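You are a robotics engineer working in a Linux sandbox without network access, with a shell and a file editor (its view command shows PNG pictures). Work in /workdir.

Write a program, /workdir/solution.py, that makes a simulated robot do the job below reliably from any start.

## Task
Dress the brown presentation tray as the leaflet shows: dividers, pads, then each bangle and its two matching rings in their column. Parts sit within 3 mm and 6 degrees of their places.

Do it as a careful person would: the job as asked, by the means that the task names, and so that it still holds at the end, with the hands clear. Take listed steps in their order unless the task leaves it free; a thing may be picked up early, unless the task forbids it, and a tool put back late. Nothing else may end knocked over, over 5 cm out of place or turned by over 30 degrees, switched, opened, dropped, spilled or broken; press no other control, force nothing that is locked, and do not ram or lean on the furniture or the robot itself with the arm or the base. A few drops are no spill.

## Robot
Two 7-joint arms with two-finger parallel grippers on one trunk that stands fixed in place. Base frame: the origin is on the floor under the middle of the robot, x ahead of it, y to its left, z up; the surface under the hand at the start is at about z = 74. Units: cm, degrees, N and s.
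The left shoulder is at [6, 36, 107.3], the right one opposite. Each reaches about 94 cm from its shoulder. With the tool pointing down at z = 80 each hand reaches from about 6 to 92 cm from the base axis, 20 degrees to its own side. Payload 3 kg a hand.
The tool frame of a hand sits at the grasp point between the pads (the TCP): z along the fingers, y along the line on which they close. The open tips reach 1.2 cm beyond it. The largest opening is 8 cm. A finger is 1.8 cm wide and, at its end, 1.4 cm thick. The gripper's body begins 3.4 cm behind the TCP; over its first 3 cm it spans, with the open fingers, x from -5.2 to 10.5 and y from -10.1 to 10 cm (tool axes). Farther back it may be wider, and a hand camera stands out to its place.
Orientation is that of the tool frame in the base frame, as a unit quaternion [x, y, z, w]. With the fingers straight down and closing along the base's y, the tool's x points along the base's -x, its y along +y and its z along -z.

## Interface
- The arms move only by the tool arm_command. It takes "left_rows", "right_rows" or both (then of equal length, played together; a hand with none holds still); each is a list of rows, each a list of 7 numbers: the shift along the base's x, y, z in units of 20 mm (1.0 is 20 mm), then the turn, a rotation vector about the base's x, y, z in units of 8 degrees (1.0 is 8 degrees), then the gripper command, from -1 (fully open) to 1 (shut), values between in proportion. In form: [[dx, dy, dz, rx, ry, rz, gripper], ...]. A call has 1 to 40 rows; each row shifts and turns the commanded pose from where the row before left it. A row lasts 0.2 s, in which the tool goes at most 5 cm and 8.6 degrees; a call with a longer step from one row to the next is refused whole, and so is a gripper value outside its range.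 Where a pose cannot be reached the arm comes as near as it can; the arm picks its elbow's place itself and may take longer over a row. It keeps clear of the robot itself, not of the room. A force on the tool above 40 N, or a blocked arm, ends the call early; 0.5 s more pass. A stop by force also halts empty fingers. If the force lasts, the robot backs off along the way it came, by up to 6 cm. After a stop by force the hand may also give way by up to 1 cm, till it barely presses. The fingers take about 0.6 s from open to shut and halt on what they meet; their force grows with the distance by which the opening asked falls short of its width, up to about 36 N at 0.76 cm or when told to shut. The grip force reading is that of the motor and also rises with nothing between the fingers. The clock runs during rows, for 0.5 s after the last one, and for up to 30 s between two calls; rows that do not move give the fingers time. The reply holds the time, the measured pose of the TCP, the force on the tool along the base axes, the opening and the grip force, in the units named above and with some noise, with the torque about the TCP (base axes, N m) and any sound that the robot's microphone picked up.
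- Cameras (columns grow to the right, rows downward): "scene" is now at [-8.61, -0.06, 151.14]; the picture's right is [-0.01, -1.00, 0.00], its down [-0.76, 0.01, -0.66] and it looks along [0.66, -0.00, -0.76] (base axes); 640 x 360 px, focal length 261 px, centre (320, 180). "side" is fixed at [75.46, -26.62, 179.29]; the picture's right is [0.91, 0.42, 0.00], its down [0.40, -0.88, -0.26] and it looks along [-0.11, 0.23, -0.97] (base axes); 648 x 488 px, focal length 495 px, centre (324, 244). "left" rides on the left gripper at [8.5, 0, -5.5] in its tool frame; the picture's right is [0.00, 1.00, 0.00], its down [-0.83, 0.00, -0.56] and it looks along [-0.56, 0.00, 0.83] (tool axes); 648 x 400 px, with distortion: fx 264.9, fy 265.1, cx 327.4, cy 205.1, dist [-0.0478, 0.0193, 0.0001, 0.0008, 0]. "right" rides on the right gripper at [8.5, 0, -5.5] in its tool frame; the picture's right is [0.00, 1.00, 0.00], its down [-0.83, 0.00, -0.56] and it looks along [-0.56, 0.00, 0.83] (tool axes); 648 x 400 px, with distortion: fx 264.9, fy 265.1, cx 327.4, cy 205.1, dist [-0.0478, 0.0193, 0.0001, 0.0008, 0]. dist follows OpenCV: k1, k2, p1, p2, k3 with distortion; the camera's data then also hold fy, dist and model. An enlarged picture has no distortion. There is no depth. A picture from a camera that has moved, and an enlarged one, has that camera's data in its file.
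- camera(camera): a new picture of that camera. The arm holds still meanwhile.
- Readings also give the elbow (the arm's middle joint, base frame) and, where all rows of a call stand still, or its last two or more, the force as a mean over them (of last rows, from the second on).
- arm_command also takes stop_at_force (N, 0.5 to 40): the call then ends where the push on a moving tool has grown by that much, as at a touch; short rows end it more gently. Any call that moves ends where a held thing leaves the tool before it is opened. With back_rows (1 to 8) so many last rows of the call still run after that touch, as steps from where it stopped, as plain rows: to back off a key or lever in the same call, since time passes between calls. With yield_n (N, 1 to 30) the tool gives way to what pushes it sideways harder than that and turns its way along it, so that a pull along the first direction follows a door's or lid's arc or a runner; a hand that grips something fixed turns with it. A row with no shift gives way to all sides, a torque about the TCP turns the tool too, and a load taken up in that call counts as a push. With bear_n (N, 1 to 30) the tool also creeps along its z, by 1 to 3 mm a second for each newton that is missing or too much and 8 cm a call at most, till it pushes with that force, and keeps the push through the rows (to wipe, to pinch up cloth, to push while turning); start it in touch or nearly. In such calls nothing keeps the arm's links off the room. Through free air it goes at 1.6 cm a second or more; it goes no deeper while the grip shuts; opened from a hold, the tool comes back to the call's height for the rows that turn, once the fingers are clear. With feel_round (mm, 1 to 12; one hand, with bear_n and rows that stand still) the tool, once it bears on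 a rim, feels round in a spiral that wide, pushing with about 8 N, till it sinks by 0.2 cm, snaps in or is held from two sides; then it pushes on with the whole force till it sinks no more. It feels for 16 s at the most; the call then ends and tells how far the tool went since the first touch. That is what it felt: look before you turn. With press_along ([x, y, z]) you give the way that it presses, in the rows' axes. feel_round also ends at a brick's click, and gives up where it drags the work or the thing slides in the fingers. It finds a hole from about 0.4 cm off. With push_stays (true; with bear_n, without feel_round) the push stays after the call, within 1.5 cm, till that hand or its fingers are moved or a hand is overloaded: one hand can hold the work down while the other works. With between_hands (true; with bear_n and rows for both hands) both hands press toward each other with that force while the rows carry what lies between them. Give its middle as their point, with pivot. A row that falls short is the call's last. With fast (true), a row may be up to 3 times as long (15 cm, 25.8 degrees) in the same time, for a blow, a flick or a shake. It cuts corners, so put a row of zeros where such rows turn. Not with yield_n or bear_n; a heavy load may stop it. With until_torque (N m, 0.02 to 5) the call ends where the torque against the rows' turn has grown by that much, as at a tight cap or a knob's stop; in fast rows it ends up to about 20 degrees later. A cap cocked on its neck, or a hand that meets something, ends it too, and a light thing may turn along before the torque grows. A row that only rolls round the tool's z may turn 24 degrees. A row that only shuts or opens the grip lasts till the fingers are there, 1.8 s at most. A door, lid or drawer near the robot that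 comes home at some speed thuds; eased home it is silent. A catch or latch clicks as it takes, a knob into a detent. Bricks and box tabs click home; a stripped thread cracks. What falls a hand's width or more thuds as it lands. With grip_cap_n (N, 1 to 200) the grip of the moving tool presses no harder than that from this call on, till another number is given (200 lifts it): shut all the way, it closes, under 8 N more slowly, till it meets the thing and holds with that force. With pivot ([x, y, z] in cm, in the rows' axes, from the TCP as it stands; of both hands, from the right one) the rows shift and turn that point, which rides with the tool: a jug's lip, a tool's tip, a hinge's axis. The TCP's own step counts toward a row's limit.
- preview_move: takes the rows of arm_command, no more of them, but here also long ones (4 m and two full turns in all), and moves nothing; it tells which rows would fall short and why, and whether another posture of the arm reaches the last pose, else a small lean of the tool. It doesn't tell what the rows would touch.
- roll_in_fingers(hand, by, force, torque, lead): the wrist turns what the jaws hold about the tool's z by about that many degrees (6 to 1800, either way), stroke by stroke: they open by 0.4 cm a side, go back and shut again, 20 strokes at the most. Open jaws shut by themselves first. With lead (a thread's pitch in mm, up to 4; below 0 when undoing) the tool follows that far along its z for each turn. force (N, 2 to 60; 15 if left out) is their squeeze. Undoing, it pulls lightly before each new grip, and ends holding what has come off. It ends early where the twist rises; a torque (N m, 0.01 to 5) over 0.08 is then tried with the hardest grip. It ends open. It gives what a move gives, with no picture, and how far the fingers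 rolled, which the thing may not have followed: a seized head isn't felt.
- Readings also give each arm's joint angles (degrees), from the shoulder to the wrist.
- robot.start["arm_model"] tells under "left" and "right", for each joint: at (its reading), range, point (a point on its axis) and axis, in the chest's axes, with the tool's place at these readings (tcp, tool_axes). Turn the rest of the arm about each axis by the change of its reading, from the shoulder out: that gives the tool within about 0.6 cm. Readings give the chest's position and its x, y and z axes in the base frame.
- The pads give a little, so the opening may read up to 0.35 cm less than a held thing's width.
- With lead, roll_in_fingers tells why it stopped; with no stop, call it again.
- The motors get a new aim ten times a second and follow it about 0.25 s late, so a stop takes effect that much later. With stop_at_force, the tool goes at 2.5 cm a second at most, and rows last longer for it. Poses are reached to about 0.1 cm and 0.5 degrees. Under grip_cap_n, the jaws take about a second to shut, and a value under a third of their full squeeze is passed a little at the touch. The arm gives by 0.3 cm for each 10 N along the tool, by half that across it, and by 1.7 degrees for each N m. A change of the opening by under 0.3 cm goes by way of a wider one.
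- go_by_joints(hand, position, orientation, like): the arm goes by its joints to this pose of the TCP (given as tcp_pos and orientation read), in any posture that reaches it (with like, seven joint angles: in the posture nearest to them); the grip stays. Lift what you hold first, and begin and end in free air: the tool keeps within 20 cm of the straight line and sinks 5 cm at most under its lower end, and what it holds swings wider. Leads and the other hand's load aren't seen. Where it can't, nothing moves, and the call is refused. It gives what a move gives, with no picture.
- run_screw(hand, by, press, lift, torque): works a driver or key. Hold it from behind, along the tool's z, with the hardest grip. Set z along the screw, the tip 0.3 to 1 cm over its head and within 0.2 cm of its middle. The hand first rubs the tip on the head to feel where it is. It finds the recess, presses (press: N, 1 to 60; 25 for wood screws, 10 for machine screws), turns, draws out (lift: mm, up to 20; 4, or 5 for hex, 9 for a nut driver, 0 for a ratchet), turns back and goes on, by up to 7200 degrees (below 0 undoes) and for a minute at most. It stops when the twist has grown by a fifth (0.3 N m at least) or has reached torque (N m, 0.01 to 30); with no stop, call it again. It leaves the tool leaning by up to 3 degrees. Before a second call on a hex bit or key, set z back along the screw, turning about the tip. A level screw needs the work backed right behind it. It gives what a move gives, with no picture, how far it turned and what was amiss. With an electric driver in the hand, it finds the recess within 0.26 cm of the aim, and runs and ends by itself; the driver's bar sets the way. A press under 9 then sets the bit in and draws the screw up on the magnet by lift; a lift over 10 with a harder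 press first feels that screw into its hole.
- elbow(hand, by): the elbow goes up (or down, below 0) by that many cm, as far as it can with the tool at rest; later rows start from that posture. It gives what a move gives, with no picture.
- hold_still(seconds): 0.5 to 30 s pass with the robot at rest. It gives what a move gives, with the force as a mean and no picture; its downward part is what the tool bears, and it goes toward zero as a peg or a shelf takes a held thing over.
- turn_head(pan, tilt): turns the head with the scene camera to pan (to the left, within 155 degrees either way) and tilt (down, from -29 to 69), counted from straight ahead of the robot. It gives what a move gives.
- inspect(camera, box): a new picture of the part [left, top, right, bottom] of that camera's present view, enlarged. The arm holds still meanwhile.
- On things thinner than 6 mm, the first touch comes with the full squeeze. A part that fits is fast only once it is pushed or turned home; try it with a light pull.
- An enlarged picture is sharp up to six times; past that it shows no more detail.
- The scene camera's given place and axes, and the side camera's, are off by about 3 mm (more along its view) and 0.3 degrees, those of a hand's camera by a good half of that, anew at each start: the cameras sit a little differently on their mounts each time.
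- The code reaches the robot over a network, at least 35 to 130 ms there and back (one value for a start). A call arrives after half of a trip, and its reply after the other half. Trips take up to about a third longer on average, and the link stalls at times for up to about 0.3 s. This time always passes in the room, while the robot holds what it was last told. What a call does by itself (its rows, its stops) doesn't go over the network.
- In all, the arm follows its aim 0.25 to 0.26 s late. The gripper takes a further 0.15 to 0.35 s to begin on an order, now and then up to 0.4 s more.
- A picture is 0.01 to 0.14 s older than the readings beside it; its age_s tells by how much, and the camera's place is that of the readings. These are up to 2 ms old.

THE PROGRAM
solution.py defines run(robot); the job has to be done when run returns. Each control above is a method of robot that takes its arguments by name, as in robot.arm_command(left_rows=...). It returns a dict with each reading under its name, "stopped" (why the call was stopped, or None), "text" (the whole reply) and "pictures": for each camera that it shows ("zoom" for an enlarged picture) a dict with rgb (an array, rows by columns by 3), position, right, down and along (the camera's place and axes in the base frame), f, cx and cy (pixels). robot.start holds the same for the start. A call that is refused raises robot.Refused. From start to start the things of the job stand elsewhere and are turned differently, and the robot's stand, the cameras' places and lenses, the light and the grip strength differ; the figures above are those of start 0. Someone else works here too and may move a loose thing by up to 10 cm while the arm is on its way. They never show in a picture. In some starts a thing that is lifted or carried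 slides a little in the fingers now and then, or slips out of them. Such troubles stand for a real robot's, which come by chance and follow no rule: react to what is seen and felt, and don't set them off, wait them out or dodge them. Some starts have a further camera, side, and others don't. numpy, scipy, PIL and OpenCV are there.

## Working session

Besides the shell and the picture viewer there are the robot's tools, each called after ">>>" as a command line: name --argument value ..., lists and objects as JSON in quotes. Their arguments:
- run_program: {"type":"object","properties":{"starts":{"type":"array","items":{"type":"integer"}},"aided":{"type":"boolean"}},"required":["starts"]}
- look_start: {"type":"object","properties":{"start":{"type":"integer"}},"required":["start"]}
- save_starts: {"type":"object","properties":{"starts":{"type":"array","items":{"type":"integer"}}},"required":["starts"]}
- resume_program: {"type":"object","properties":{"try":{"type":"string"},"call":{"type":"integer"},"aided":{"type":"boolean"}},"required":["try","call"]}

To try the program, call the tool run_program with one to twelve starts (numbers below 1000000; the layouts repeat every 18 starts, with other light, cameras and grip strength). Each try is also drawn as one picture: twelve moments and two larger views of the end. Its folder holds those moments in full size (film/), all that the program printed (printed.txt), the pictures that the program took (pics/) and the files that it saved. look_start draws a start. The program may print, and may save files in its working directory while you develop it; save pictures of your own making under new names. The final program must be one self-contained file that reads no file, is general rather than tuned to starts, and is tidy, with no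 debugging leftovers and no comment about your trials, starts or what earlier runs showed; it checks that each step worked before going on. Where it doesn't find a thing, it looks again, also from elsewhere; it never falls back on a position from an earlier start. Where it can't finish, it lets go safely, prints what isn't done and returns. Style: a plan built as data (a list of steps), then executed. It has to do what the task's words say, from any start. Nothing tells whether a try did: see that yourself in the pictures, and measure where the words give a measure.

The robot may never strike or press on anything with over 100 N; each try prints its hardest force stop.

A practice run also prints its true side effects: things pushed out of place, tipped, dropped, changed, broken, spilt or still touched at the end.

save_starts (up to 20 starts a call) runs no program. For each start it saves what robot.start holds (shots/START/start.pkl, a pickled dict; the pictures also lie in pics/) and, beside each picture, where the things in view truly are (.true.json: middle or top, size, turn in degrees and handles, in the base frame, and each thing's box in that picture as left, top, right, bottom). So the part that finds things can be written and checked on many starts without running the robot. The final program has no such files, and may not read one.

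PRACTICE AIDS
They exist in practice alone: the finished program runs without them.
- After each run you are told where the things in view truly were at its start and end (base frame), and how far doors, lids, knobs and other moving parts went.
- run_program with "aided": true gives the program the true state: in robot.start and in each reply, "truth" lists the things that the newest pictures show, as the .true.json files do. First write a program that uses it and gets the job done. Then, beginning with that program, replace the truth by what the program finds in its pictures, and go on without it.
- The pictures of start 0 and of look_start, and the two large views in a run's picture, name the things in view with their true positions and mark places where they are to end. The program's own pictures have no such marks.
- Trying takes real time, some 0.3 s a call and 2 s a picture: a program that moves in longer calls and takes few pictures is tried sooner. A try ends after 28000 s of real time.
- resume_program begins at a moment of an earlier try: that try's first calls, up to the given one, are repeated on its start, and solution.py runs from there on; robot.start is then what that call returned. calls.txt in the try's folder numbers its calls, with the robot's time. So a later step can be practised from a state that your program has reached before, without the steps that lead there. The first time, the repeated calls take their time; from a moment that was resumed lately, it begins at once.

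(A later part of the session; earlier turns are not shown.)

```bash
cd /workdir && cat src/g_job.py
```

```text
# ------------------------------------------------------------------ the plan

# goal: the part's pose in the tray's axes; needs: the steps that have to be done before
Step = namedtuple("Step", "name kind colour goal needs")


def make_plan():
    """The leaflet's steps. Each column has a bangle in one row and its two rings in the other."""
    columns = [("left", PITCH, "red", PITCH / 2), ("middle", 0.0, "yellow", -PITCH / 2), ("right", -PITCH, "green", PITCH / 2)]
    sides = [("left", 1), ("right", -1)]
    plan = [Step("long divider", LONG, "pink", pose(yaw=90), [])]
    plan += [Step(f"{side} short divider", SHORT, "pink", pose([0, s * PITCH / 2, 0]), ["long divider"]) for side, s in sides]
    dividers = [step.name for step in plan]
    plan += [Step(f"{name} bangle pad", BANGLE_PAD, "cream", pose([x, y, 0]), dividers) for name, y, _, x in columns]
    plan += [Step(f"{name} ring pad", RING_PAD, "cream", pose([-x, y, 0]), dividers) for name, y, _, x in columns]
    plan += [Step(f"{colour} bangle", BANGLE, colour, pose([x, y, PAD_HEIGHT + BANGLE.rest]), [f"{name} bangle pad"])
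             for name, y, colour, x in columns]
    plan += [Step(f"{side} {colour} ring", RING, colour, pose([-x, y + s * PEG_OFFSET, PAD_HEIGHT + RING.rest]), [f"{name} ring pad"])
             for name, y, colour, x in columns for side, s in sides]
    return plan


# ------------------------------------------------------------------ doing it

ATTEMPTS = 8
CARRY_HEIGHT = 5.5                      # of the lowest point of a load, over the tray's floor
TOLERANCE = (0.25, 4.0)                 # cm and degrees

# Over its place: the height of a thing's origin where it first can touch something.
ENTRY = {LONG.name: RIM, SHORT.name: RIM, BANGLE_PAD.name: DIVIDER_HEIGHT, RING_PAD.name: DIVIDER_HEIGHT,
         BANGLE.name: 2.2, RING.name: 3.0}


class Job:
    def __init__(self, robot, plan):
        self.hands = [Hand(robot, "left"), Hand(robot, "right")]
        self.bench = Bench(robot, plan)
        self.planner = Planner(self.bench, self.hands)

    # Getting about.

    def travel(self, hand, target, hang=TIPS + 1.5):
        """Takes the hand to the target, high enough for what hangs below it; the other hand makes way."""
        self.make_way(hand)
        if not within(difference(hand.aim, target), 0.3, 1):
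            if hand.opening:
                hand.raise_elbow()
            height = self.bench.tray.place[2] + CARRY_HEIGHT + hang
            hand.go(*self.planner.route(hand, target, height), stride=3.5 if hand.opening else 2.5, rest=2)

    def park(self, hand):
        if np.linalg.norm(hand.place - hand.home[:3, 3]) > 2:
            hand.raise_elbow()
            if self.bench.tray:
                hand.go(*self.planner.route(hand, hand.home, self.bench.tray.place[2] + 14))
            else:
                hand.go(shifted(hand.aim, UP * max(hand.home[2, 3] - 10 - hand.place[2], 0)), hand.home)
            hand.raise_elbow()

    def make_way(self, hand=None):
        """Parks the hands, but for this one."""
        for other in self.hands:
            if other is not hand:
                self.park(other)

    def view_from(self, hand, H):
        """A picture from that pose, or None where there is none or the hand can't get there."""
        self.make_way(hand)
        if H is None or not hand.can_follow([H]):
            return None
        hand.opening = WIDEST
        self.travel(hand, H)
        return hand.look()

    def side_view(self, hand, point, yaw):
        """A picture of the point that looks along the yaw, one way or the other, or None."""
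        return self.view_from(hand, self.planner.viewpoint(hand, point, 19, wrapped(yaw - hand.bearing(point), 180)))

    def sweep_view(self, points):
        """A picture of these points from the hand on their side, or None."""
        middle = points.mean(0)
        for hand in sorted(self.hands, key=lambda hand: abs(hand.shoulder[1] - middle[1])):
            view = self.view_from(hand, self.planner.viewpoint(hand, middle, 27))
            if view:
                return view
        return None

    # Finding things.

    def measure_tray(self, hand):
        """Looks at the tray from several sides, which also tells how the hand's camera sits."""
        bench = self.bench
        sides = ((21, 75 * hand.sign, 0), (24, 0, 0), (19, -75 * hand.sign, 0), (19, -110 * hand.sign, 24))
        views = [self.view_from(hand, self.planner.viewpoint(hand, bench.tray.place + RIM * UP, *side)) for side in sides]
        views = [view for view in views if view]
        if len(views) < 2:
            raise Trouble(f"the {hand.side} hand can't look at the tray")
        rough = refine(TRAY.shape, bench.tray.pose, views, (0.8, 0.8, 0.4, 0.1, 0.1, 1.0))
        fit, mount = calibrate(TRAY.shape, pose(rough.pose[:3, 3], yaw=yaw_of(rough.pose)), views)
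        if fit.quality < 0.5:
            raise Trouble(f"the {hand.side} hand doesn't see the tray where the head does")
        hand.mount = mount
        bench.correct(fit.pose)

    def prepare(self):
        bench = self.bench
        self.make_way()
        bench.find_furniture()
        bench.survey(DIVIDERS + PADS + BANDS, bench.zoom, bench.tray.place)
        for hand in self.hands:
            if not hand.mount.any():
                self.measure_tray(hand)

    def find_tray_again(self):
        """Lets the head look for the tray. Tells whether it has been moved."""
        self.make_way()
        T = self.bench.find_tray()
        moved = not within(difference(self.bench.tray.pose, T), 0.4, 1.5)
        if moved:
            self.bench.move_tray(T)
        return moved

    def look_at_tray(self, hand, H, hang=TIPS + 1.5):
        """A picture from H, by which the tray is measured anew. If it has been moved, H goes along."""
        local = inverse(self.bench.tray.pose) @ H
        for last in (False, True):
            self.travel(hand, self.bench.tray.pose @ local, hang)
            view = hand.look()
            if self.bench.follow_tray([view]) or last:
                return view
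            self.find_tray_again()

    def sight(self, thing, view):
        """Finds the thing in the view, where it was or near by. If it isn't there, it is forgotten."""
        bench, kind = self.bench, thing.kind
        step = 0.2 if kind is RING else 0.3
        close = thing.place + grid(span(-2, 2, step), span(-2, 2, step), [0])
        around = bench.places_near(thing.place, 12, step, kind.rest + 0.3)
        heaped = np.vstack([bench.places_near(thing.place, 12, 1.5 * step, kind.rest + lift) for lift in (0.5, 2, 3.5)])
        found = []
        for places, count, any_way in ((close, 2, False), (around, 5, False), (heaped, 8, True)):
            if view and not any(seen.quality > (0.45 if thing.quality else 0.7) for seen in found):
                sightings = spot(kind, view, places, step * (1 + 0.5 * any_way), bench.blockers(thing), count, any_way)
                found += [seen for seen in sightings if seen.colour == thing.colour and seen.quality > 0.42]
        if not found:
            bench.loose.remove(thing)
            bench.mirages.append(thing)
            raise Trouble("it isn't where it was")
        best = max(found, key=lambda seen: seen.quality)
        thing.pose, thing.quality = nearest_copy(kind, best.pose, thing.pose), best.quality

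    def locate(self, thing, views):
        """Measures the thing in views from afar and from close by. Tells whether the last one bears that out."""
        kind, blockers, starts = thing.kind, self.bench.blockers(thing), [thing.pose]
        if kind is RING:
            ray = thing.place + span(-3, 3, 0.15)[:, None] * unit(thing.place - views[0].eye)
            starts += [T for _, T in search(kind.shape, views[-1], [thing.pose[:3, :3]], ray, 0.2, blockers)]
        lean = 8 if kind is RING else 3
        doubt = (0.3, 0.3, 0.5, 0.5 if kind in DIVIDERS and tilt_of(thing.pose) < 5 else lean, lean, 2)
        fit = max((refine_at_rest(kind.shape, T, views, doubt, blockers) for T in starts), key=lambda fit: fit.quality)
        if refine(kind.shape, fit.pose, views[-1:], (0.05, 0.05, 0.05, 0.5, 0.5, 0.5), blockers).quality < CREDIBLE:
            return False
        thing.pose = nearest_copy(kind, fit.pose, thing.pose)
        return True

    def find(self, step):
        """A loose thing for the step: one that is known, or else one that a new look shows."""
        bench = self.bench
        for any_way, look in itertools.product((False, True), (bench.zoom, self.sweep_view)):
            if not bench.matching(step.kind, step.colour):
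                if look == bench.zoom:
                    self.make_way()
                clues = [thing.place for thing in bench.loose + bench.mirages if thing.kind is step.kind]
                bench.survey((step.kind,), look, clues[-1] if clues else bench.tray.place, any_way)
        things = bench.matching(step.kind, step.colour)
        if not things:
            raise Trouble("it isn't to be seen")
        goal = apply(bench.tray.pose, step.goal[:3, 3])
        thing = min(things, key=lambda thing: np.linalg.norm(thing.place - goal) * (thing.quality > 0))
        if not thing.quality:
            self.sight(thing, self.sweep_view(thing.points))
        return thing

    # Taking a thing.

    def choose(self, thing, goal):
        moves, direct = self.planner.first_leg(thing, goal)
        for move in moves:
            self.make_way(move.hand)
            if move.hand.can_follow([shifted(move.pick, 8 * UP), move.pick, shifted(move.pick, 6 * UP), shifted(move.put, 6 * UP), move.put]):
                return move, direct
        thing.quality = 0
        raise Trouble("no hand can bring it there")

    def approach(self, thing, goal):
        """Brings a hand close over the thing, looking on the way. Gives the move, and whether it ends at the goal."""
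        views = []
        for _ in range(7):
            move, direct = self.choose(thing, goal)
            hand, planned = move.hand, thing.pose

            def pick():
                return thing.pose @ inverse(planned) @ move.pick

            if not views:
                hand.opening = WIDEST
                far = thing.kind in (*DIVIDERS, RING) and self.side_view(hand, thing.place, yaw_of(move.pick) + 90)
                if not far:
                    self.travel(hand, shifted(move.pick, 9 * UP))
                views = [far or hand.look()]
                self.sight(thing, views[0])
                if not within(difference(planned, thing.pose), 2, 10):
                    continue
            hand.opening = move.grasp.wide
            self.travel(hand, shifted(pick(), 4 * UP))
            views.append(hand.look())
            if not self.locate(thing, views):
                views = []
            elif within(difference(planned, thing.pose), 2, 10):
                return move._replace(pick=pick()), direct
        thing.quality = 0
        raise Trouble("it doesn't show clearly")

    def take(self, move, way=UP):
        """Comes in against the way and grips. Gives the thing's pose in the hand."""
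        hand, hold = move.hand, move.grasp.hold
        hand.go(shifted(move.pick, 3 * way))
        if hand.feel(shifted(move.pick, -0.5 * hold.flat * way)) and (hand.place - move.pick[:3, 3]) @ way > 0.3:
            self.planner.blocked.append(move.pick)
            raise Trouble("the fingers met something on the way down")
        hand.grip(0)
        if not max(hold.width - 0.45, 0.12) < hand.width < hold.width + 0.3:
            self.planner.blocked.append(move.pick)
            raise Trouble(f"the fingers closed to {hand.width} cm")
        return pose(apply(inverse(hand.pose), move.pick[:3, 3]) * [1, 0, 1]) @ inverse(move.grasp.frame)

    @staticmethod
    def holds(move):
        width = move.grasp.hold.width
        return not move.hand.opening and max(width - 0.7, 0.12) < move.hand.width < width + 0.3

    def check_hold(self, move):
        if not self.holds(move):
            raise Trouble("it slipped out of the fingers")

    def hand_over(self, thing, move, held, goal):
        """Holds out a divider that lay flat, for the other hand to grip its faces. Gives that hand's move and hold."""
        giver, shape = move.hand, thing.kind.shape
        self.travel(giver, pose(move.put[:3, 3], giver.aim[:3, :3]))
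        giver.go(move.put, rest=2)
        views = [giver.look()]
        self.check_hold(move)
        thing.pose = refine(shape, giver.pose @ held, views, (0.4, 0.1, 0.2, 8, 2, 5), (), inverse(held)).pose
        onward, planned = self.planner.take_over(thing, giver, goal), thing.pose
        taker, way = onward.hand, onward.pick[:3, 2]
        try:
            taker.opening = 4.5
            taker.go(shifted(onward.pick, 18 * way), shifted(onward.pick, 4 * way), rest=3)
            views.append(taker.look())
            thing.pose = refine(shape, thing.pose, views, (0.2, 0.3, 0.2, 3, 1, 2)).pose
            onward = onward._replace(pick=thing.pose @ inverse(planned) @ onward.pick)
            held = self.take(onward, way)
        except Exception:
            self.withdraw(taker)
            raise
        return onward, held

    @staticmethod
    def withdraw(hand):
        hand.grip(4.5)
        hand.go(shifted(hand.aim, 16 * hand.aim[:3, 2]), stride=2)

    # Putting it down.

    def measure_hold(self, thing, move, held, view):
        """The thing's pose in the hand, as the view shows it: where it was gripped, or slid down a little."""
        hand, kind = move.hand, thing.kind
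        thing.pose = hand.pose @ held
        views = [view, self.bench.tray_view(hand)] if kind in DIVIDERS else [view]
        frame = inverse(thing.pose) @ pose(apply(thing.pose, move.grasp.hold.contact[:3, 3]), yaw=yaw_of(hand.pose))
        roll, spin = (0.3, 0.3) if kind in DIVIDERS else (2.5, 1) if kind in BANDS else (0.5, 2)
        doubts = [(0.12, 0.06, 0.12, roll, 2, spin), (0.15 if kind is RING else 0.5, 0.06, 0.6, roll, 6, 2 * spin)]
        fit, slid = (refine(kind.shape, thing.pose, views, doubt, (), frame) for doubt in doubts)
        fit = slid if slid.quality > fit.quality + 0.04 else fit
        if fit.quality > CREDIBLE:
            thing.pose = nearest_copy(kind, fit.pose, thing.pose)
        return inverse(hand.pose) @ thing.pose

    def press_home(self, move, target, gap, reaches):
        """Lowers a thing to within gap of the target, feeling round where it stands on an edge. Tells whether it got there."""
        hand = move.hand
        hand.feel(shifted(target, -0.4 * UP), 3 if move.grasp.hold.drop else 5)
        for reach in reaches:
            self.check_hold(move)
            if hand.place[2] > target[2, 3] + gap:
                hand.play([hand.aim] * 2, bear_n=8, feel_round=reach, press_along=[0, 0, -1])
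        self.check_hold(move)
        return hand.place[2] < target[2, 3] + gap

    @staticmethod
    def ease_off(hand, target):
        """Lifts the fingers just clear of what they stand on, right over the target."""
        clear = shifted(target, UP * (hand.place[2] + 0.2 - target[2, 3]))
        hand.go(clear, rest=1)
        hand.steady(clear)

    def put(self, thing, move, held, goal):
        """Carries the thing to the goal (in the tray's axes) and sets it down there, still in the fingers."""
        hand, hold, kind, bench = move.hand, move.grasp.hold, thing.kind, self.bench
        like = inverse(bench.tray.pose) @ move.put @ held
        hang = move.put[2, 3] - (move.put @ held)[2, 3] + kind.rest
        show = move.put
        if kind is SHORT:
            turned = [pose(move.put[:3, 3], turn([0, 0, yaw]) @ move.put[:3, :3]) for yaw in (-90, 90)]
            show = min(turned, key=lambda H: abs(hand.heading(H) - hand.heading(hand.aim)) + 999 * (not hand.reaches(H)))
        show = inverse(bench.tray.pose) @ shifted(show, UP * (bench.tray.place[2] + CARRY_HEIGHT + hang - show[2, 3]))
        for tries in range(3):
            if tries == 2:
                self.find_tray_again()
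            thing.pose = bench.tray.pose @ show @ held
            view = self.look_at_tray(hand, bench.tray.pose @ show, hang)
            self.check_hold(move)
            held = self.measure_hold(thing, move, held, view)
            target = bench.tray.pose @ nearest_copy(kind, goal, like) @ inverse(held)
            entry = shifted(target, UP * (ENTRY[kind.name] + 0.5))
            hand.go(shifted(entry, UP * max(hand.place[2] - entry[2, 3], 0)), entry, stride=1.5, rest=1)
            if self.press_home(move, target, 0.4 + 1.1 * hold.drop, {BANGLE.name: (), RING.name: (4,)}.get(kind.name, (2, 2, 3))):
                if kind in BANDS:
                    self.ease_off(hand, target)
                thing.pose = hand.pose @ held
                return
            hand.go(shifted(hand.aim, 2.5 * UP), stride=1.0)
        raise Trouble("it doesn't go into its place")

    def set_down(self, thing, move, H):
        """Puts the thing aside, with the hand at H."""
        move.hand.go(shifted(move.hand.aim, 2 * UP), stride=1.0)
        self.travel(move.hand, shifted(H, 2 * UP), hang=3.5)
        move.hand.feel(shifted(H, -1.2 * UP), 3)
        self.check_hold(move)
        thing.pose = move.hand.pose @ inverse(move.grasp.setting) @ pose(axes=turn([90 * move.grasp.hold.flat, 0, 0]))

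    def let_go(self, thing, move):
        """Opens the fingers and lifts them away. If they have lost the thing, it is to be looked for on their way."""
        hand = move.hand
        if not hand.opening and not self.holds(move):
            back = (move.pick[:3, 3] - hand.place) * [1, 1, 0]
            place = (hand.pose @ inverse(move.grasp.frame))[:3, 3] + unit(back) * min(np.linalg.norm(back) / 2, 6)
            thing.pose, thing.quality = pose(self.bench.places_near(place, 0, 1, thing.kind.rest)[0], yaw=yaw_of(thing.pose)), 0
        hand.grip(min(max(move.grasp.hold.slack, hand.opening, hand.width + 0.5), WIDEST))
        hand.go(shifted(hand.aim, 3 * UP), stride=1.0)
        hand.opening = WIDEST
        hand.go(shifted(hand.aim, 4 * UP), rest=3)

    # Checking.

    def sits_right(self, step, thing, views):
        """Measures a thing that should be in its place: as if it lay there, and as if it might not."""
        goal, shape, blockers = self.bench.tray.pose @ step.goal, step.kind.shape, self.bench.blockers(thing)
        seated = refine(shape, goal, views, (0.2, 0.2, 0.03, 0.2, 0.2, 1.5), blockers)
        free = refine(shape, goal, views, (0.4, 0.4, 0.8, 0.5 if step.kind in DIVIDERS else 5, 5, 3), blockers)
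        fit = free if free.quality > seated.quality + 0.17 else seated
        thing.pose, thing.quality = nearest_copy(step.kind, fit.pose, goal), fit.quality
        return fit.quality > 0.3 and within(difference(goal, thing.pose), *TOLERANCE)

    def in_place(self, step, thing, hand):
        """Checks the thing that the hand has just let go of; if need be, also from the side."""
        views = [self.look_at_tray(hand, hand.aim)]
        if step.kind not in DIVIDERS and self.sits_right(step, thing, views):
            return True
        views += filter(None, [self.side_view(hand, apply(self.bench.tray.pose, step.goal[:3, 3]) + UP, yaw_of(hand.pose) + 90)])
        self.bench.follow_tray(views)
        return self.sits_right(step, thing, views)

    # A step.

    def attempt(self, step):
        bench = self.bench
        thing = self.find(step)
        for _ in range(2):
            goal = bench.tray.pose @ step.goal
            move, direct = self.approach(thing, goal)
            try:
                held = self.take(move)
                if move.grasp.hold.flat:
                    giver = move.hand
                    move, held = self.hand_over(thing, move, held, goal)
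                    self.withdraw(giver)
                if direct:
                    self.put(thing, move, held, step.goal)
                else:
                    self.set_down(thing, move, move.put)
            except Exception:
                if self.holds(move):
                    self.set_down(thing, move, self.planner.put_aside(thing, move))
                raise
            finally:
                self.let_go(thing, move)
            if direct:
                if not self.in_place(step, thing, move.hand):
                    raise Trouble("it doesn't sit right")
                thing.pose = bench.tray.pose @ step.goal
                bench.loose.remove(thing)
                bench.placed[step.name] = thing
                return

    def do(self, step):
        for _ in range(ATTEMPTS):
            if step.name in self.bench.placed or any(name not in self.bench.placed for name in step.needs):
                return
            try:
                self.attempt(step)
            except Trouble as trouble:
                print(f"{step.name}: {trouble}")


def run(robot):
    plan = make_plan()
    job = Job(robot, plan)
    job.prepare()
    for step in plan:
        job.do(step)
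    job.make_way()
    undone = [step.name for step in plan if step.name not in job.bench.placed]
    print("Not done: " + ", ".join(undone) if undone else "The tray is dressed.")
```

```bash
cd /workdir && cat src/a_geom.py src/b_parts.py
```

```text
import itertools
from collections import namedtuple
from dataclasses import dataclass

import cv2
import numpy as np
from scipy.spatial import cKDTree
from scipy.spatial.transform import Rotation


# ------------------------------------------------------------------ poses (4 x 4; cm and degrees)

def turn(vector):
    return Rotation.from_rotvec(vector, degrees=True).as_matrix()


def turn_vector(matrix):
    return Rotation.from_matrix(matrix).as_rotvec(degrees=True)


def pose(place=(0, 0, 0), axes=None, yaw=0.0):
    T = np.eye(4)
    T[:3, :3] = turn([0, 0, yaw]) if axes is None else axes
    T[:3, 3] = place
    return T


def inverse(T):
    return pose(-T[:3, :3].T @ T[:3, 3], T[:3, :3].T)


def apply(T, points):
    return np.asarray(points, float) @ T[:3, :3].T + T[:3, 3]


def nudged(T, step):
    """T moved by a shift and a turn vector, both in its own axes."""
    return T @ pose(step[:3], turn(step[3:]))


def shifted(T, shift):
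    return pose(shift) @ T


def difference(A, B):
    """The step for which nudged(A, step) is B."""
    D = inverse(A) @ B
    return np.r_[D[:3, 3], turn_vector(D[:3, :3])]


def within(step, distance, angle):
    return np.linalg.norm(step[:3]) < distance and np.linalg.norm(step[3:]) < angle


def yaw_of(T):
    return float(np.degrees(np.arctan2(T[1, 0] - T[0, 1], T[0, 0] + T[1, 1])))


def tilt_of(T):
    return float(np.degrees(np.arccos(np.clip(abs(T[2, 2]), 0, 1))))


def wrapped(angle, period=360.0):
    return (angle + period / 2) % period - period / 2


def unit(v):
    return v / (np.linalg.norm(v, axis=-1, keepdims=True) + 1e-12)


def span(low, high, step):
    return np.linspace(low, high, int(np.ceil((high - low) / step - 1e-9)) + 1)


def grid(*axes):
    return np.stack(np.meshgrid(*axes, indexing="ij"), -1).reshape(-1, len(axes))


# ------------------------------------------------------------------ shapes

class Box:
    def __init__(self, x, y, z):
        self.low, self.high = np.sort(np.array([x, y, z], float), axis=1).T

    def holds(self, points, margin=0.0):
        return ((points > self.low - margin) & (points < self.high + margin)).all(-1)

    def edges(self, spacing):
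        """Rows of: point, direction, the normals on either side, sharpness, length."""
        rows, axes = [], np.eye(3)
        middle, half = (self.low + self.high) / 2, (self.high - self.low) / 2
        for k, a, b in itertools.product(range(3), (-1, 1), (-1, 1)):
            n1, n2 = a * axes[(k + 1) % 3], b * axes[(k + 2) % 3]
            count = max(1, round(2 * half[k] / spacing))
            for t in (np.arange(count) + 0.5) / count * 2 - 1:
                rows.append(np.r_[middle + (n1 + n2 + t * axes[k]) * half, axes[k], n1, n2, 1, 2 * half[k] / count])
        return np.array(rows)

    def skin(self, spacing):
        points = grid(*[span(a, b, spacing) for a, b in zip(self.low, self.high)])
        return points[~self.holds(points, -1e-6)]


class Lathe:
    """A body of revolution about z. Its profile of (radius, z) runs counter-clockwise."""

    def __init__(self, profile, y=0.0, smooth=()):
        self.profile, self.axis, self.smooth = np.array(profile, float), np.array([0, y, 0.0]), smooth
        radius, z = self.profile[:, 0].max(), self.profile[:, 1]
        self.low, self.high = self.axis + [-radius, -radius, z.min()], self.axis + [radius, radius, z.max()]
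        self.sides = np.roll(self.profile, -1, 0) - self.profile
        self.normals = unit(self.sides[:, ::-1] * [1, -1])

    def holds(self, points, margin=0.0):
        r, z = np.hypot(points[..., 0], points[..., 1] - self.axis[1]), points[..., 2]
        inside = np.ones(r.shape, bool)
        for start, side, normal in zip(self.profile, self.sides, self.normals):
            if start[0] > 0 or side[0] > 0:
                inside &= (r - start[0]) * normal[0] + (z - start[1]) * normal[1] < margin
        return inside

    @staticmethod
    def spun(pair, angles):
        return np.stack([pair[0] * np.cos(angles), pair[0] * np.sin(angles), np.full(len(angles), pair[1])], 1)

    def edges(self, spacing):
        count = 8 * max(5, round(self.high[0] * np.pi / 4 / spacing))
        angles, half, ones = np.arange(count) * 2 * np.pi / count, np.pi / count, np.ones((count, 1))
        rows = []
        for k, (corner, side, normal) in enumerate(zip(self.profile, self.sides, self.normals)):
            if corner[0] > 0:
                rows.append(np.hstack([self.axis + self.spun(corner, angles), self.spun((1, 0), angles + np.pi / 2),
                                       self.spun(self.normals[k - 1], angles), self.spun(normal, angles),
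                                       ones * (k not in self.smooth), ones * 2 * half * corner[0]]))
            if corner[0] > 0 and normal[0] > 0.1:
                pieces = max(1, round(np.linalg.norm(side) / spacing))
                for t in (np.arange(pieces) + 0.5) / pieces:
                    rows.append(np.hstack([self.axis + self.spun(corner + t * side, angles), self.spun(unit(side), angles),
                                           self.spun(normal, angles - half), self.spun(normal, angles + half),
                                           ones * 0, ones * np.linalg.norm(side) / pieces]))
        return np.vstack(rows)

    def skin(self, spacing):
        rows = []
        for corner, side in zip(self.profile, self.sides):
            for t in span(0, 1, spacing / np.linalg.norm(side))[:-1]:
                pair = corner + t * side
                rows.append(self.axis + self.spun(pair, span(0, 2 * np.pi, spacing / max(pair[0], spacing))[:-1]))
        return np.vstack(rows)


class Shape:
    """A union of solids, with the edges that a camera can see of it.

    stress gives each edge point its weight, so that telling features count for more.
    """

    def __init__(self, solids, spacing=0.15, stress=None, rounding=0.0):
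        self.solids, self.rounding = solids, rounding
        self.low = np.min([s.low for s in solids], 0)
        self.high = np.max([s.high for s in solids], 0)
        self.corners = grid(*zip(self.low, self.high))
        self.skin = np.vstack([s.skin(max(0.3, 2 * spacing)) for s in solids])
        rows = np.vstack([s.edges(spacing) for s in solids])
        point, n1, n2 = rows[:, 0:3], rows[:, 6:9], rows[:, 9:12]
        free = np.ones(len(rows), bool)
        for a, b in ((n1, n2), (n2, n1)):
            free &= ~self.holds(point + 0.02 * a - 0.01 * b) & ~self.holds(point + 0.02 * a + 0.01 * b)
        if stress:
            rows[:, 13] *= stress(point)
        self.rows = rows[free & (rows[:, 13] > 0)]

    def holds(self, points, margin=0.0):
        inside = np.zeros(points.shape[:-1], bool)
        for solid in self.solids:
            inside |= solid.holds(points, margin)
        return inside

    def hides(self, points, eye, margin):
        """Whether the shape, grown by margin, lies between each point and the eye."""
        hidden = np.zeros(len(points), bool)
        ray = eye - points + 1e-9
        origins, slowness = points.T.copy(), 1 / ray.T.copy()
        for solid in [self, *self.solids]:
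            a, b = ((bound[:, None] - origins) * slowness for bound in (solid.low - margin, solid.high + margin))
            enter, leave = np.minimum(a, b).max(0, initial=0), np.maximum(a, b).min(0, initial=1)
            hit = np.flatnonzero((enter < leave) & ~hidden)
            if len(hit) and isinstance(solid, Lathe):
                t = np.linspace(enter[hit], leave[hit], 24)
                hit = hit[solid.holds(points[hit] + t[..., None] * ray[hit], margin).any(0)]
            if solid is not self:
                hidden[hit] = True
            elif not len(hit):
                break
        return hidden

    def outline(self, eye, count):
        """About count points, evenly spread on the edges seen from the eye, and their directions."""
        point, along, n1, n2, sharp, length = np.split(self.rows, [3, 6, 9, 12, 13], 1)
        sight = unit(eye - point)
        f1, f2 = (sight * n1).sum(1), (sight * n2).sum(1)
        seen = ((f1 > 0) != (f2 > 0)) | ((sharp[:, 0] > 0) & (np.minimum(f1, f2) > 0.03))
        seen = np.flatnonzero(seen)
        seen = seen[~self.hides(point[seen], eye, -0.025)]
        run = np.cumsum(length[seen, 0] * np.linalg.norm(np.cross(along[seen], sight[seen]), axis=1))
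        seen = seen[np.unique(np.searchsorted(run, (np.arange(count) + 0.5) / count * run[-1]))]
        point, along, n1, n2 = point[seen], along[seen], n1[seen], n2[seen]
        across = unit(np.cross(along, sight[seen]))
        across *= np.sign((across * (n1 + n2)).sum(1, keepdims=True))
        across = np.where((np.minimum(f1, f2)[seen] > 0)[:, None], unit(n1 + n2), across)
        return point + self.rounding * sharp[seen] * (across - n1 - n2), along


# ------------------------------------------------------------------ the things of the job
# Each has its origin in the middle of its underside, except for the round ones (their middle)
# and the tray (the middle of its floor).

TABLE_Z, MAT_THICKNESS = 74.0, 1.0
PITCH, RIM, FLOOR = 7.5, 1.8, 0.5
DIVIDER_HEIGHT, PAD_HEIGHT, PEG_OFFSET = 2.5, 1.0, 1.8


def tray_shape():
    inner_x, inner_y, wall, groove, slot = 7.35, 11.1, 0.9, 0.4, 0.18
    z = (-FLOOR, RIM)
    solids = [Box((-inner_x, inner_x), (-inner_y, inner_y), (-FLOOR, 0))]
    for s in (-1, 1):
        solids.append(Box((s * (inner_x + groove), s * (inner_x + wall)), (-inner_y - wall, inner_y + wall), z))
        solids.append(Box((-inner_x - groove, inner_x + groove), (s * (inner_y + groove), s * (inner_y + wall)), z))
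        for y in ((-inner_y, -PITCH / 2 - slot), (-PITCH / 2 + slot, PITCH / 2 - slot), (PITCH / 2 + slot, inner_y)):
            solids.append(Box((s * inner_x, s * (inner_x + groove)), y, z))
        for x in ((-inner_x - groove, -slot), (slot, inner_x + groove)):
            solids.append(Box(x, (s * inner_y, s * (inner_y + groove)), z))
    return Shape(solids, stress=lambda p: p[:, 2] > RIM - 0.01)


def divider_shape(length, notches, notch_on_top):
    """It lies along its x."""
    lower, upper = (0, DIVIDER_HEIGHT / 2), (DIVIDER_HEIGHT / 2, DIVIDER_HEIGHT)
    whole, cut = (lower, upper) if notch_on_top else (upper, lower)
    ends = [-length / 2] + [x + s * 0.19 for x in notches for s in (-1, 1)] + [length / 2]
    solids = [Box((-length / 2, length / 2), (-0.15, 0.15), whole)]
    solids += [Box(x, (-0.15, 0.15), cut) for x in zip(ends[::2], ends[1::2])]
    return Shape(solids, spacing=0.06, stress=lambda p: np.where(np.abs(p[:, :1] - ends).min(1) < 0.01, 4, 1))


def pad_shape(posts):
    base = Box((-3.55, 3.55), (-3.55, 3.55), (0.08, PAD_HEIGHT))
    return Shape([base] + posts, stress=lambda p: np.where(p[:, 2] > PAD_HEIGHT + 0.01, 2, 1), rounding=0.08)


def post(radius, shoulder, top_radius, top, y=0.0):
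    return Lathe([(0, 0.5), (radius, 0.5), (radius, shoulder), (top_radius, top), (0, top)], y, smooth=(2, 3))


def band_shape(inner, edge, outer, half):
    belly = outer - (outer - edge) / 4
    profile = [(inner, -half), (edge, -half), (belly, -half / 2), (outer, 0), (belly, half / 2), (edge, half), (inner, half)]
    return Shape([Lathe(profile, smooth=(1, 2, 3, 4, 5))])


# rest: height of the origin over what it lies on; period: the turn after which it looks the same
Kind = namedtuple("Kind", "name shape rest period colours")
RESINS = ("red", "yellow", "green")
LONG = Kind("long divider", divider_shape(22.85, (-PITCH / 2, PITCH / 2), True), 0.0, 180, ("pink",))
SHORT = Kind("short divider", divider_shape(15.35, (0,), False), 0.0, 180, ("pink",))
BANGLE_PAD = Kind("bangle pad", pad_shape([post(2.5, 2.95, 2.33, 3.2)]), 0.0, 90, ("cream",))
RING_PAD = Kind("ring pad", pad_shape([post(0.75, 3.2, 0.41, 4.0, s * PEG_OFFSET) for s in (-1, 1)]), 0.0, 180, ("cream",))
BANGLE = Kind("bangle", band_shape(2.9, 3.19, 3.3, 0.8), 0.8, 0, RESINS)
RING = Kind("ring", band_shape(0.88, 1.1, 1.17, 0.38), 0.4, 0, RESINS)
TRAY = Kind("tray", tray_shape(), FLOOR, 180, ())
LEAFLET = Kind("leaflet", Shape([Box((0, 0.05), (-21, 21), (0, 29.7))], spacing=0.4), 0.0, 360, ())
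MAT = Kind("mat", Shape([Box((-13.9, 13.9), (-42, 42), (0, MAT_THICKNESS))], spacing=0.3), 0.0, 180, ())
DIVIDERS, PADS, BANDS = (LONG, SHORT), (BANGLE_PAD, RING_PAD), (BANGLE, RING)

# Ranges of log(red / green) and log(green / blue) against white, and the share of a thing that has to show them.
TINTS = {"red": ((0.3, 2.0), (-0.3, 0.17), 0.17),
         "yellow": ((0.02, 0.3), (0.33, 2.0), 0.34),
         "green": ((-2.0, -0.06), (-0.03, 0.6), 0.17),
         "pink": ((0.07, 0.27), (-0.12, 0.12), 0.45),
         "cream": ((-0.15, 0.15), (-0.13, 0.17), 0.6)}


@dataclass(eq=False)
class Thing:
    kind: Kind
    pose: np.ndarray
    colour: str = ""
    quality: float = 1.0

    @property
    def place(self):
        return self.pose[:3, 3]

    @property
    def points(self):
        return apply(self.pose, self.kind.shape.skin)

    def holds(self, points, margin=0.0):
        return self.kind.shape.holds(apply(inverse(self.pose), points), margin)

    def hides(self, points, eye, margin=0.08):
        back = inverse(self.pose)
        return self.kind.shape.hides(apply(back, points), apply(back, eye), margin)


def copies(kind, T, step=15):
    """The poses that look the same as T."""
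    return [T @ pose(yaw=angle) for angle in np.arange(0, 360, kind.period or step)]


def nearest_copy(kind, T, like):
    angle = yaw_of(inverse(T) @ like)
    return T @ pose(yaw=angle - wrapped(angle, kind.period) if kind.period else angle)
```

```bash
cd /workdir && cat src/c_vision.py
```

```text
# ------------------------------------------------------------------ pictures

def tones(rgb):
    """log(red / green), log(green / blue) and log(green) of each pixel."""
    red, green, blue = np.moveaxis(np.log(np.asarray(rgb, np.float32) + 10), -1, 0)
    return np.stack([red - green, green - blue, green], -1)


def white_of(picture):
    """A camera's colour cast, from the bright part of a wide picture."""
    pixels = np.asarray(picture["rgb"])[::4, ::4].reshape(-1, 3)
    pixels = tones(pixels[pixels.max(1) <= max(250, np.median(pixels.max(1)))])
    return np.median(pixels[pixels[:, 2] >= np.percentile(pixels[:, 2], 85)], 0) * [1, 1, 0]


class View:
    """A picture with its camera and its edges. mount corrects the camera's given place."""

    def __init__(self, picture, mount, white):
        self.rgb = np.asarray(picture["rgb"], np.uint8)
        self.height, self.width = self.rgb.shape[:2]
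        self.lens = np.array([[picture["f"], 0, picture["cx"] - 0.5],
                              [0, picture.get("fy", picture["f"]), picture["cy"] - 0.5], [0, 0, 1]], float)
        if picture.get("dist") is not None:
            maps = cv2.initUndistortRectifyMap(self.lens, np.array(picture["dist"], float), None, self.lens,
                                               (self.width, self.height), cv2.CV_32FC1)
            self.rgb = cv2.remap(self.rgb, *maps, cv2.INTER_LANCZOS4, borderMode=cv2.BORDER_REPLICATE)
        self.tones = tones(cv2.GaussianBlur(self.rgb, (0, 0), 0.6)) - white
        axes = np.array([picture["right"], picture["down"], picture["along"]], float).T
        self.given = pose(picture["position"], Rotation.from_matrix(axes).as_matrix())
        self.pose = nudged(self.given, mount)
        self.covered = np.zeros((self.height, self.width), np.uint8)
        image = cv2.GaussianBlur(np.log(self.rgb.astype(np.float32) + 50), (0, 0), 0.8)
        gx, gy = cv2.Scharr(image, -1, 1, 0) / 32, cv2.Scharr(image, -1, 0, 1) / 32
        self.tensor = np.dstack([(gx * gx).sum(2), (gx * gy).sum(2), (gy * gy).sum(2)])
        self.faint = max(4 * float(np.median(self.tensor[..., 0] + self.tensor[..., 2])), 0.012 ** 2)
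        self.maps = {}

    @property
    def eye(self):
        return self.pose[:3, 3]

    def rays(self, vectors):
        """Homogeneous pixels."""
        return vectors @ (self.pose[:3, :3] @ self.lens.T)

    def project(self, points):
        rays = self.rays(points - self.eye)
        return rays[..., :2] / np.maximum(rays[..., 2:], 0.1)

    def pixel_size(self, point):
        return max(float((point - self.eye) @ self.pose[:3, 2]), 1.0) / self.lens[0, 0]

    def shows(self, pixels, border=3):
        u, v = np.round(pixels[..., 0]).astype(int), np.round(pixels[..., 1]).astype(int)
        inside = (u >= border) & (u < self.width - border) & (v >= border) & (v < self.height - border)
        return inside & (self.covered[np.clip(v, 0, self.height - 1), np.clip(u, 0, self.width - 1)] == 0)

    def cover(self, points):
        hull = cv2.convexHull(np.clip(self.project(points), -9999, 9999).astype(np.int32))
        cv2.fillConvexPoly(self.covered, hull, 1)

    def tinted(self, colour):
        (a, b), (c, d), _ = TINTS[colour]
        return (self.tones[..., 0] > a) & (self.tones[..., 0] < b) & (self.tones[..., 1] > c) & (self.tones[..., 1] < d)

    def sample(self, image, points, blockers=()):
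        """The image's values at those of the points that are in sight."""
        pixels = self.project(points)
        seen = self.shows(pixels)
        for other in blockers:
            seen &= ~other.hides(points, self.eye)
        u, v = np.round(pixels[seen]).astype(int).T
        return image[v, u]

    @staticmethod
    def energy(tensor, normal_x, normal_y):
        """The squared contrast across an edge, and the same less that along the edge."""
        across = tensor[..., 0] * normal_x ** 2 + 2 * tensor[..., 1] * normal_x * normal_y + tensor[..., 2] * normal_y ** 2
        return across, np.maximum(across - 3 * (tensor[..., 0] + tensor[..., 2] - across), 0)

    def edge_maps(self, slack):
        """For twelve directions, one under the other: how well an edge runs that way within slack pixels."""
        if slack not in self.maps:
            disc = cv2.getStructuringElement(cv2.MORPH_ELLIPSE, (2 * slack + 1, 2 * slack + 1))
            maps = []
            for angle in np.arange(12) * np.pi / 12:
                energy = self.energy(self.tensor, np.float32(np.cos(angle)), np.float32(np.sin(angle)))[1]
                strength = cv2.blur(energy / (energy + np.float32(4 * self.faint)), (3, 3))
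                strength = cv2.GaussianBlur(cv2.dilate(strength, disc), (0, 0), 0.5 + slack / 2)
                maps.append(strength - 0.5 * cv2.GaussianBlur(strength, (0, 0), 4 + 3 * slack))
            maps = np.array(maps)
            maps[:, self.covered > 0] = maps[:, 0] = maps[:, -1] = maps[:, :, 0] = maps[:, :, -1] = 0.1
            self.maps[slack] = maps.reshape(-1, self.width)
        return self.maps[slack]

    def edges_near(self, pixels, normals, reach, keep=5):
        """The offsets and strengths of the best edges along each normal."""
        t = np.arange(-np.ceil(reach) - 1, np.ceil(reach) + 1.1, 0.5)
        q = (pixels[:, None] + t[:, None] * normals[:, None]).astype(np.float32)
        tensor = sum(cv2.remap(self.tensor, q[..., 0] - np.float32(s * normals[:, 1:]), q[..., 1] + np.float32(s * normals[:, :1]),
                               cv2.INTER_CUBIC, borderMode=cv2.BORDER_REPLICATE) for s in (-1, 0, 1)) / 3
        across, energy = self.energy(tensor, normals[:, :1], normals[:, 1:])
        g = np.sqrt(np.maximum(across, 1e-12))
        before, at, after = g[:, :-2], g[:, 1:-1], g[:, 2:]
        strength = energy / (energy + self.faint) * np.sqrt(g / cv2.dilate(g, np.ones((1, 17))))
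        strength = strength[:, 1:-1] * ((at > before) & (at >= after) & self.shows(q[:, 1:-1], 1))
        offset = t[1:-1] + 0.25 * np.clip((before - after) / np.minimum(before - 2 * at + after, -1e-9), -2, 2)
        best = np.argsort(-strength, 1)[:, :keep]
        return np.take_along_axis(offset, best, 1), np.take_along_axis(strength, best, 1)

    def outline(self, shape, T, count, blockers=()):
        """The shape's visible edge points: in its own axes, as pixels, and their normals there."""
        local, along = shape.outline(apply(inverse(T), self.eye), count)
        points = apply(T, local)
        seen = (points - self.eye) @ self.pose[:3, 2] > 1
        for other in blockers:
            seen &= ~other.hides(points, self.eye)
        pixels = self.project(points[seen])
        tangent = unit(self.project(apply(T, local + 1e-3 * along)[seen]) - pixels)
        return local[seen], pixels, tangent[:, ::-1] * [-1, 1]


def search(shape, view, turns, places, step, blockers=(), best=1, apart=2.0):
    """The best poses, as (score, pose), among all the turns at all the places."""
    places = places[view.shows(view.project(places), -40)]
    if not len(places):
        return []
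    size = min(np.linalg.norm(places.mean(0) - view.eye) * 0.3, 100 * step)
    cells = np.unique(((places[:, :2] - places[:, :2].min(0)) // size).astype(int) @ [1000, 1], return_inverse=True)[1]
    scores, which = np.full(len(places), -1.0), np.zeros(len(places), int)
    for cell in range(cells.max() + 1):
        members = np.flatnonzero(cells == cell)
        middle, rays = places[members].mean(0), view.rays(places[members] - view.eye).astype(np.float32)
        maps = view.edge_maps(int(np.clip(round(0.45 * step / view.pixel_size(middle)), 1, 9)))
        for k, axes in enumerate(turns):
            local, _, normals = view.outline(shape, pose(middle, axes), 64, blockers)
            if len(local) < 8:
                continue
            way = np.round(np.arctan2(normals[:, 1], normals[:, 0]) * 12 / np.pi).astype(int) % 12
            u, v, depth = (np.add.outer(a, b) for a, b in zip(rays.T, view.rays(local @ axes.T).T.astype(np.float32)))
            depth = np.maximum(depth, np.float32(0.1))
            v = np.clip(v / depth, 0, view.height - 1) + (way * view.height).astype(np.float32)
            score = cv2.remap(maps, u / depth, v, cv2.INTER_NEAREST, borderMode=cv2.BORDER_REPLICATE).mean(1)
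            better = score > scores[members]
            scores[members[better]], which[members[better]] = score[better], k
    found = []
    while len(found) < best and scores.max() > 0:
        k = int(scores.argmax())
        found.append((float(scores[k]), pose(places[k], turns[which[k]])))
        scores[np.linalg.norm(places - places[k], axis=1) < apart] = -1
    return found


# quality: the share of the visible edges that the pictures show; seen: the share of them in view
Fit = namedtuple("Fit", "pose quality seen")
Evidence = namedtuple("Evidence", "slope offset strength noise weight")
CREDIBLE, OUTLINE_POINTS = 0.38, 260


def gather(shape, T, frame, view, spread, blockers):
    """Edges near the outline, and how the outline moves with a nudge of a frame in T (and of the camera)."""
    local, pixels, normals = view.outline(shape, T, OUTLINE_POINTS, blockers)
    shown = view.shows(pixels)
    if shown.sum() < 10:
        return None
    local, pixels, normals = local[shown], pixels[shown], normals[shown]
    moved = [nudged(T @ frame, step) @ inverse(frame) for step in 1e-3 * np.eye(6)]
    if len(spread) > 6:
        moved += [view.pose @ inverse(nudged(view.pose, step)) @ T for step in 1e-3 * np.eye(6)]
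    slope = np.stack([((view.project(apply(M, local)) - pixels) * normals).sum(1) * 1e3 for M in moved], 1)
    if shape.high[1] < 0.2 and abs(unit(apply(inverse(T), view.eye))[1]) < 0.25:
        slope[:, [0, 2, 4]] = 0         # a plate seen edge-on shows only where its plane is
    if shape.high.max() < 1.5:          # a small, shiny thing's size doesn't tell how far away it is
        sight = unit(view.eye - T[:3, 3]) @ (T @ frame)[:3, :3]
        slope[:, :3] -= np.outer(slope[:, :3] @ sight, sight)
    noise = float(np.hypot(0.45, 0.014 / view.pixel_size(apply(T, local.mean(0)))))
    reach = np.clip(2 * np.percentile(np.linalg.norm(slope * spread, axis=1), 90) + 3 * noise, 3, 40)
    offset, strength = view.edges_near(pixels, normals, reach)
    return Evidence(slope, offset, strength, np.full(len(local), noise), np.full(len(local), 50.0 / OUTLINE_POINTS))


def settle(evidence, centre, doubt, spread, starts):
    """The step that lays the outline best on the edges, under a prior (centre, doubt)."""
    slope, offset, strength, noise, weight = (np.concatenate(part) for part in zip(*evidence))
    steps = np.random.default_rng(0).normal(size=(starts, len(centre))) * spread
    steps[0] = 0
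    width = max(0.5 * np.median(np.linalg.norm(slope * spread, axis=1) / noise), 1.0)
    pairs = (slope[:, :, None] * slope[:, None]).reshape(len(slope), -1)
    for blur in [*np.geomspace(min(width, 8.0), 1.0, 6), 1.0, 1.0]:
        moved = steps @ slope.T
        match, target = np.zeros_like(moved), np.zeros_like(moved)
        for at, strong in zip(offset.T, strength.T):
            value = strong * np.exp(-0.25 * np.minimum(np.square((moved - at) / (blur * noise), dtype=np.float32), 60))
            match, target = np.maximum(match, value), np.where(value > match, at, target)
        pull = match * weight / (blur * noise) ** 2
        stiffness = (pull @ pairs).reshape(len(steps), len(centre), -1) + np.diag(doubt ** -2.0)
        steps = np.linalg.solve(stiffness, ((pull * target) @ slope + centre / doubt ** 2)[..., None])[..., 0]
    score = match @ weight - 0.25 * (((steps - centre) / doubt) ** 2).sum(1)
    best = int(score.argmax())
    return steps[best], float(match[best].mean())


def refine(shape, start, views, doubt, blockers=(), frame=np.eye(4)):
    """The pose that fits the views best. doubt: how far it may be from start, along and about the frame's axes."""
    doubt = np.array(doubt, float)
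    T, quality, seen = start, 0.0, 0.0
    for share, starts in ((1.0, 60), (0.35, 20), (0.05, 1)):
        evidence = [e for e in (gather(shape, T, frame, view, doubt * share, blockers) for view in views) if e]
        if not evidence:
            return Fit(T, 0.0, 0.0)
        step, quality = settle(evidence, difference(T @ frame, start @ frame), doubt, doubt * share, starts)
        T, seen = nudged(T @ frame, step) @ inverse(frame), max(len(e.noise) for e in evidence) / OUTLINE_POINTS
    return Fit(T, quality, seen)


def refine_at_rest(shape, start, views, doubt, blockers):
    """The same for a thing that lies level, unless leaning fits clearly better."""
    if tilt_of(start) > 40:
        return refine(shape, start, views, doubt, blockers)
    level = refine(shape, pose(start[:3, 3], yaw=yaw_of(start)), views, (*doubt[:3], 0.4, 0.4, doubt[5]), blockers)
    if tilt_of(start) < 5 and not 0.15 < level.quality < 0.72:
        return level
    leaning = max((refine(shape, T, views, doubt, blockers) for T in (start, level.pose)), key=lambda fit: fit.quality)
    return leaning if leaning.quality > level.quality + 0.05 else level


def calibrate(shape, start, views):
    """The pose of a thing at rest, and the camera's mount, from views taken at several poses."""
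    T, mount, quality = start, np.zeros(6), 0.0
    doubt = np.array([1, 1, 1, 0.15, 0.15, 3, 0.2, 0.2, 0.2, 0.2, 0.2, 0.2])
    spread = np.array([0.15, 0.15, 0.15, 0.1, 0.1, 0.3, 0.15, 0.15, 0.15, 0.15, 0.15, 0.15])
    for share, starts in ((1.0, 40), (0.5, 20), (0.1, 1), (0.05, 1)):
        for view in views:
            view.pose = nudged(view.given, mount)
        evidence = [e for e in (gather(shape, T, np.eye(4), view, spread * share, ()) for view in views) if e]
        if not evidence:
            break
        step, quality = settle(evidence, np.r_[difference(T, start), -mount], doubt, spread * share, starts)
        T, mount = nudged(T, step[:6]), mount + step[6:]
    return Fit(T, quality, 1.0), mount


def colour_of(thing, view, blockers):
    """The colour that the thing shows, or "" where its surface doesn't look as it should."""
    kind, skin = thing.kind, thing.kind.shape.skin
    radius = np.hypot(skin[:, 0], skin[:, 1])
    if kind is BANGLE_PAD:
        top = view.sample(view.tensor, apply(thing.pose, skin[(skin[:, 2] > 3.1) & (radius < 1.9)]), blockers)
        if len(top) > 20 and np.percentile(top[:, 0] + top[:, 2], 90) > max(2 * view.faint, (0.45 * view.pixel_size(thing.place)) ** 2):
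            return ""
    points = apply(thing.pose, skin[radius > radius.min() + 0.1] if kind in BANDS else skin)
    points = points[~thing.hides(points, view.eye, -0.03)]
    shares = {}
    for colour in kind.colours:
        mask = view.tinted(colour)
        inside = view.sample(mask, points, blockers)
        shares[colour] = inside.sum() / max(len(inside), 8) / TINTS[colour][2] * (1.7 if kind is BANGLE else 1)
        if kind in BANDS:
            around = apply(thing.pose, Lathe.spun((radius.max() + 0.7, 0), np.arange(0, 6.2, 0.2)))
            shares[colour] *= view.sample(mask, around, [thing]).sum() < 12
    colour = max(shares, key=shares.get)
    return colour if shares[colour] > 1 else ""


def turns_of(kind, any_way):
    """How a thing may lie: as it usually does, or any way that it can come to rest."""
    step = 4 if kind in DIVIDERS else 8
    level = [turn([0, 0, angle]) for angle in np.arange(0, kind.period or 1, step)]
    if not any_way:
        return level
    if kind in DIVIDERS:
        return level + [turn([0, 0, angle]) @ turn([roll, 0, 0]) for roll in (30, 60, 90) for angle in range(0, 360, step)]
    tilts, ways = ((25, 50, 90), 30) if kind in BANDS else ((20,), 60)
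    leans = [turn(turn([0, 0, way]) @ [tilt, 0, 0]) for tilt in tilts for way in range(0, 360, ways)]
    return level + [lean @ axes for lean in leans for axes in level]


def spot(kind, view, places, step, blockers, count, any_way=False, height_doubt=0.8):
    """The things of a kind that the view shows at any of the places, best first."""
    size = float(kind.shape.high[:2].max())
    reach = int(min(size, 3.5 if kind in BANDS else 1.5) / view.pixel_size(places.mean(0))) + 1
    tinted = np.any([view.tinted(colour) for colour in kind.colours], 0).astype(np.uint8)
    near = cv2.dilate(cv2.medianBlur(tinted, 3), np.ones((2 * reach + 1, 2 * reach + 1), np.uint8))
    places = places[view.shows(view.project(places))]
    places = places[view.sample(near, places) > 0]
    for other in blockers:
        if other.kind is LEAFLET:
            places = places[~other.hides(places, view.eye, 0.5 * min(size, 3.5))]
    lean = 3 if kind in DIVIDERS and not any_way else 8
    found = []
    for _, T in search(kind.shape, view, turns_of(kind, any_way), places, step, blockers, count, min(size, 2.0)):
        fit = refine_at_rest(kind.shape, T, [view], (0.6, 0.6, height_doubt, lean, lean, 4), blockers)
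        thing = Thing(kind, fit.pose, quality=fit.quality * min(1.0, fit.seen / 0.5))
        if thing.quality > CREDIBLE - 0.08 * (kind in BANDS) and not any(clash(thing, other) for other in blockers):
            thing.colour = colour_of(thing, view, blockers)
        if thing.colour:
            found.append(thing)
    return sorted(found, key=lambda thing: -thing.quality)


def clash(a, b):
    """Whether a sighting claims the room of another thing."""
    if np.linalg.norm(a.place - b.place) > 35:
        return False
    if b.kind is LEAFLET:
        return b.holds(a.points).any()
    if b.kind is TRAY:
        return a.kind in DIVIDERS and b.holds(a.points, 0.5).mean() > 0.45 and tilt_of(a.pose) < 45
    if a.kind in BANDS and b.kind in PADS or b.kind in BANDS and a.kind in PADS:
        band, pad = (a, b) if a.kind in BANDS else (b, a)
        return pad.holds(band.points, -0.35).mean() > 0.25
    margin = 0.5 if a.kind in DIVIDERS and b.kind in DIVIDERS else 0.1
    return max(a.holds(b.points, margin).mean(), b.holds(a.points, margin).mean()) > 0.15
```

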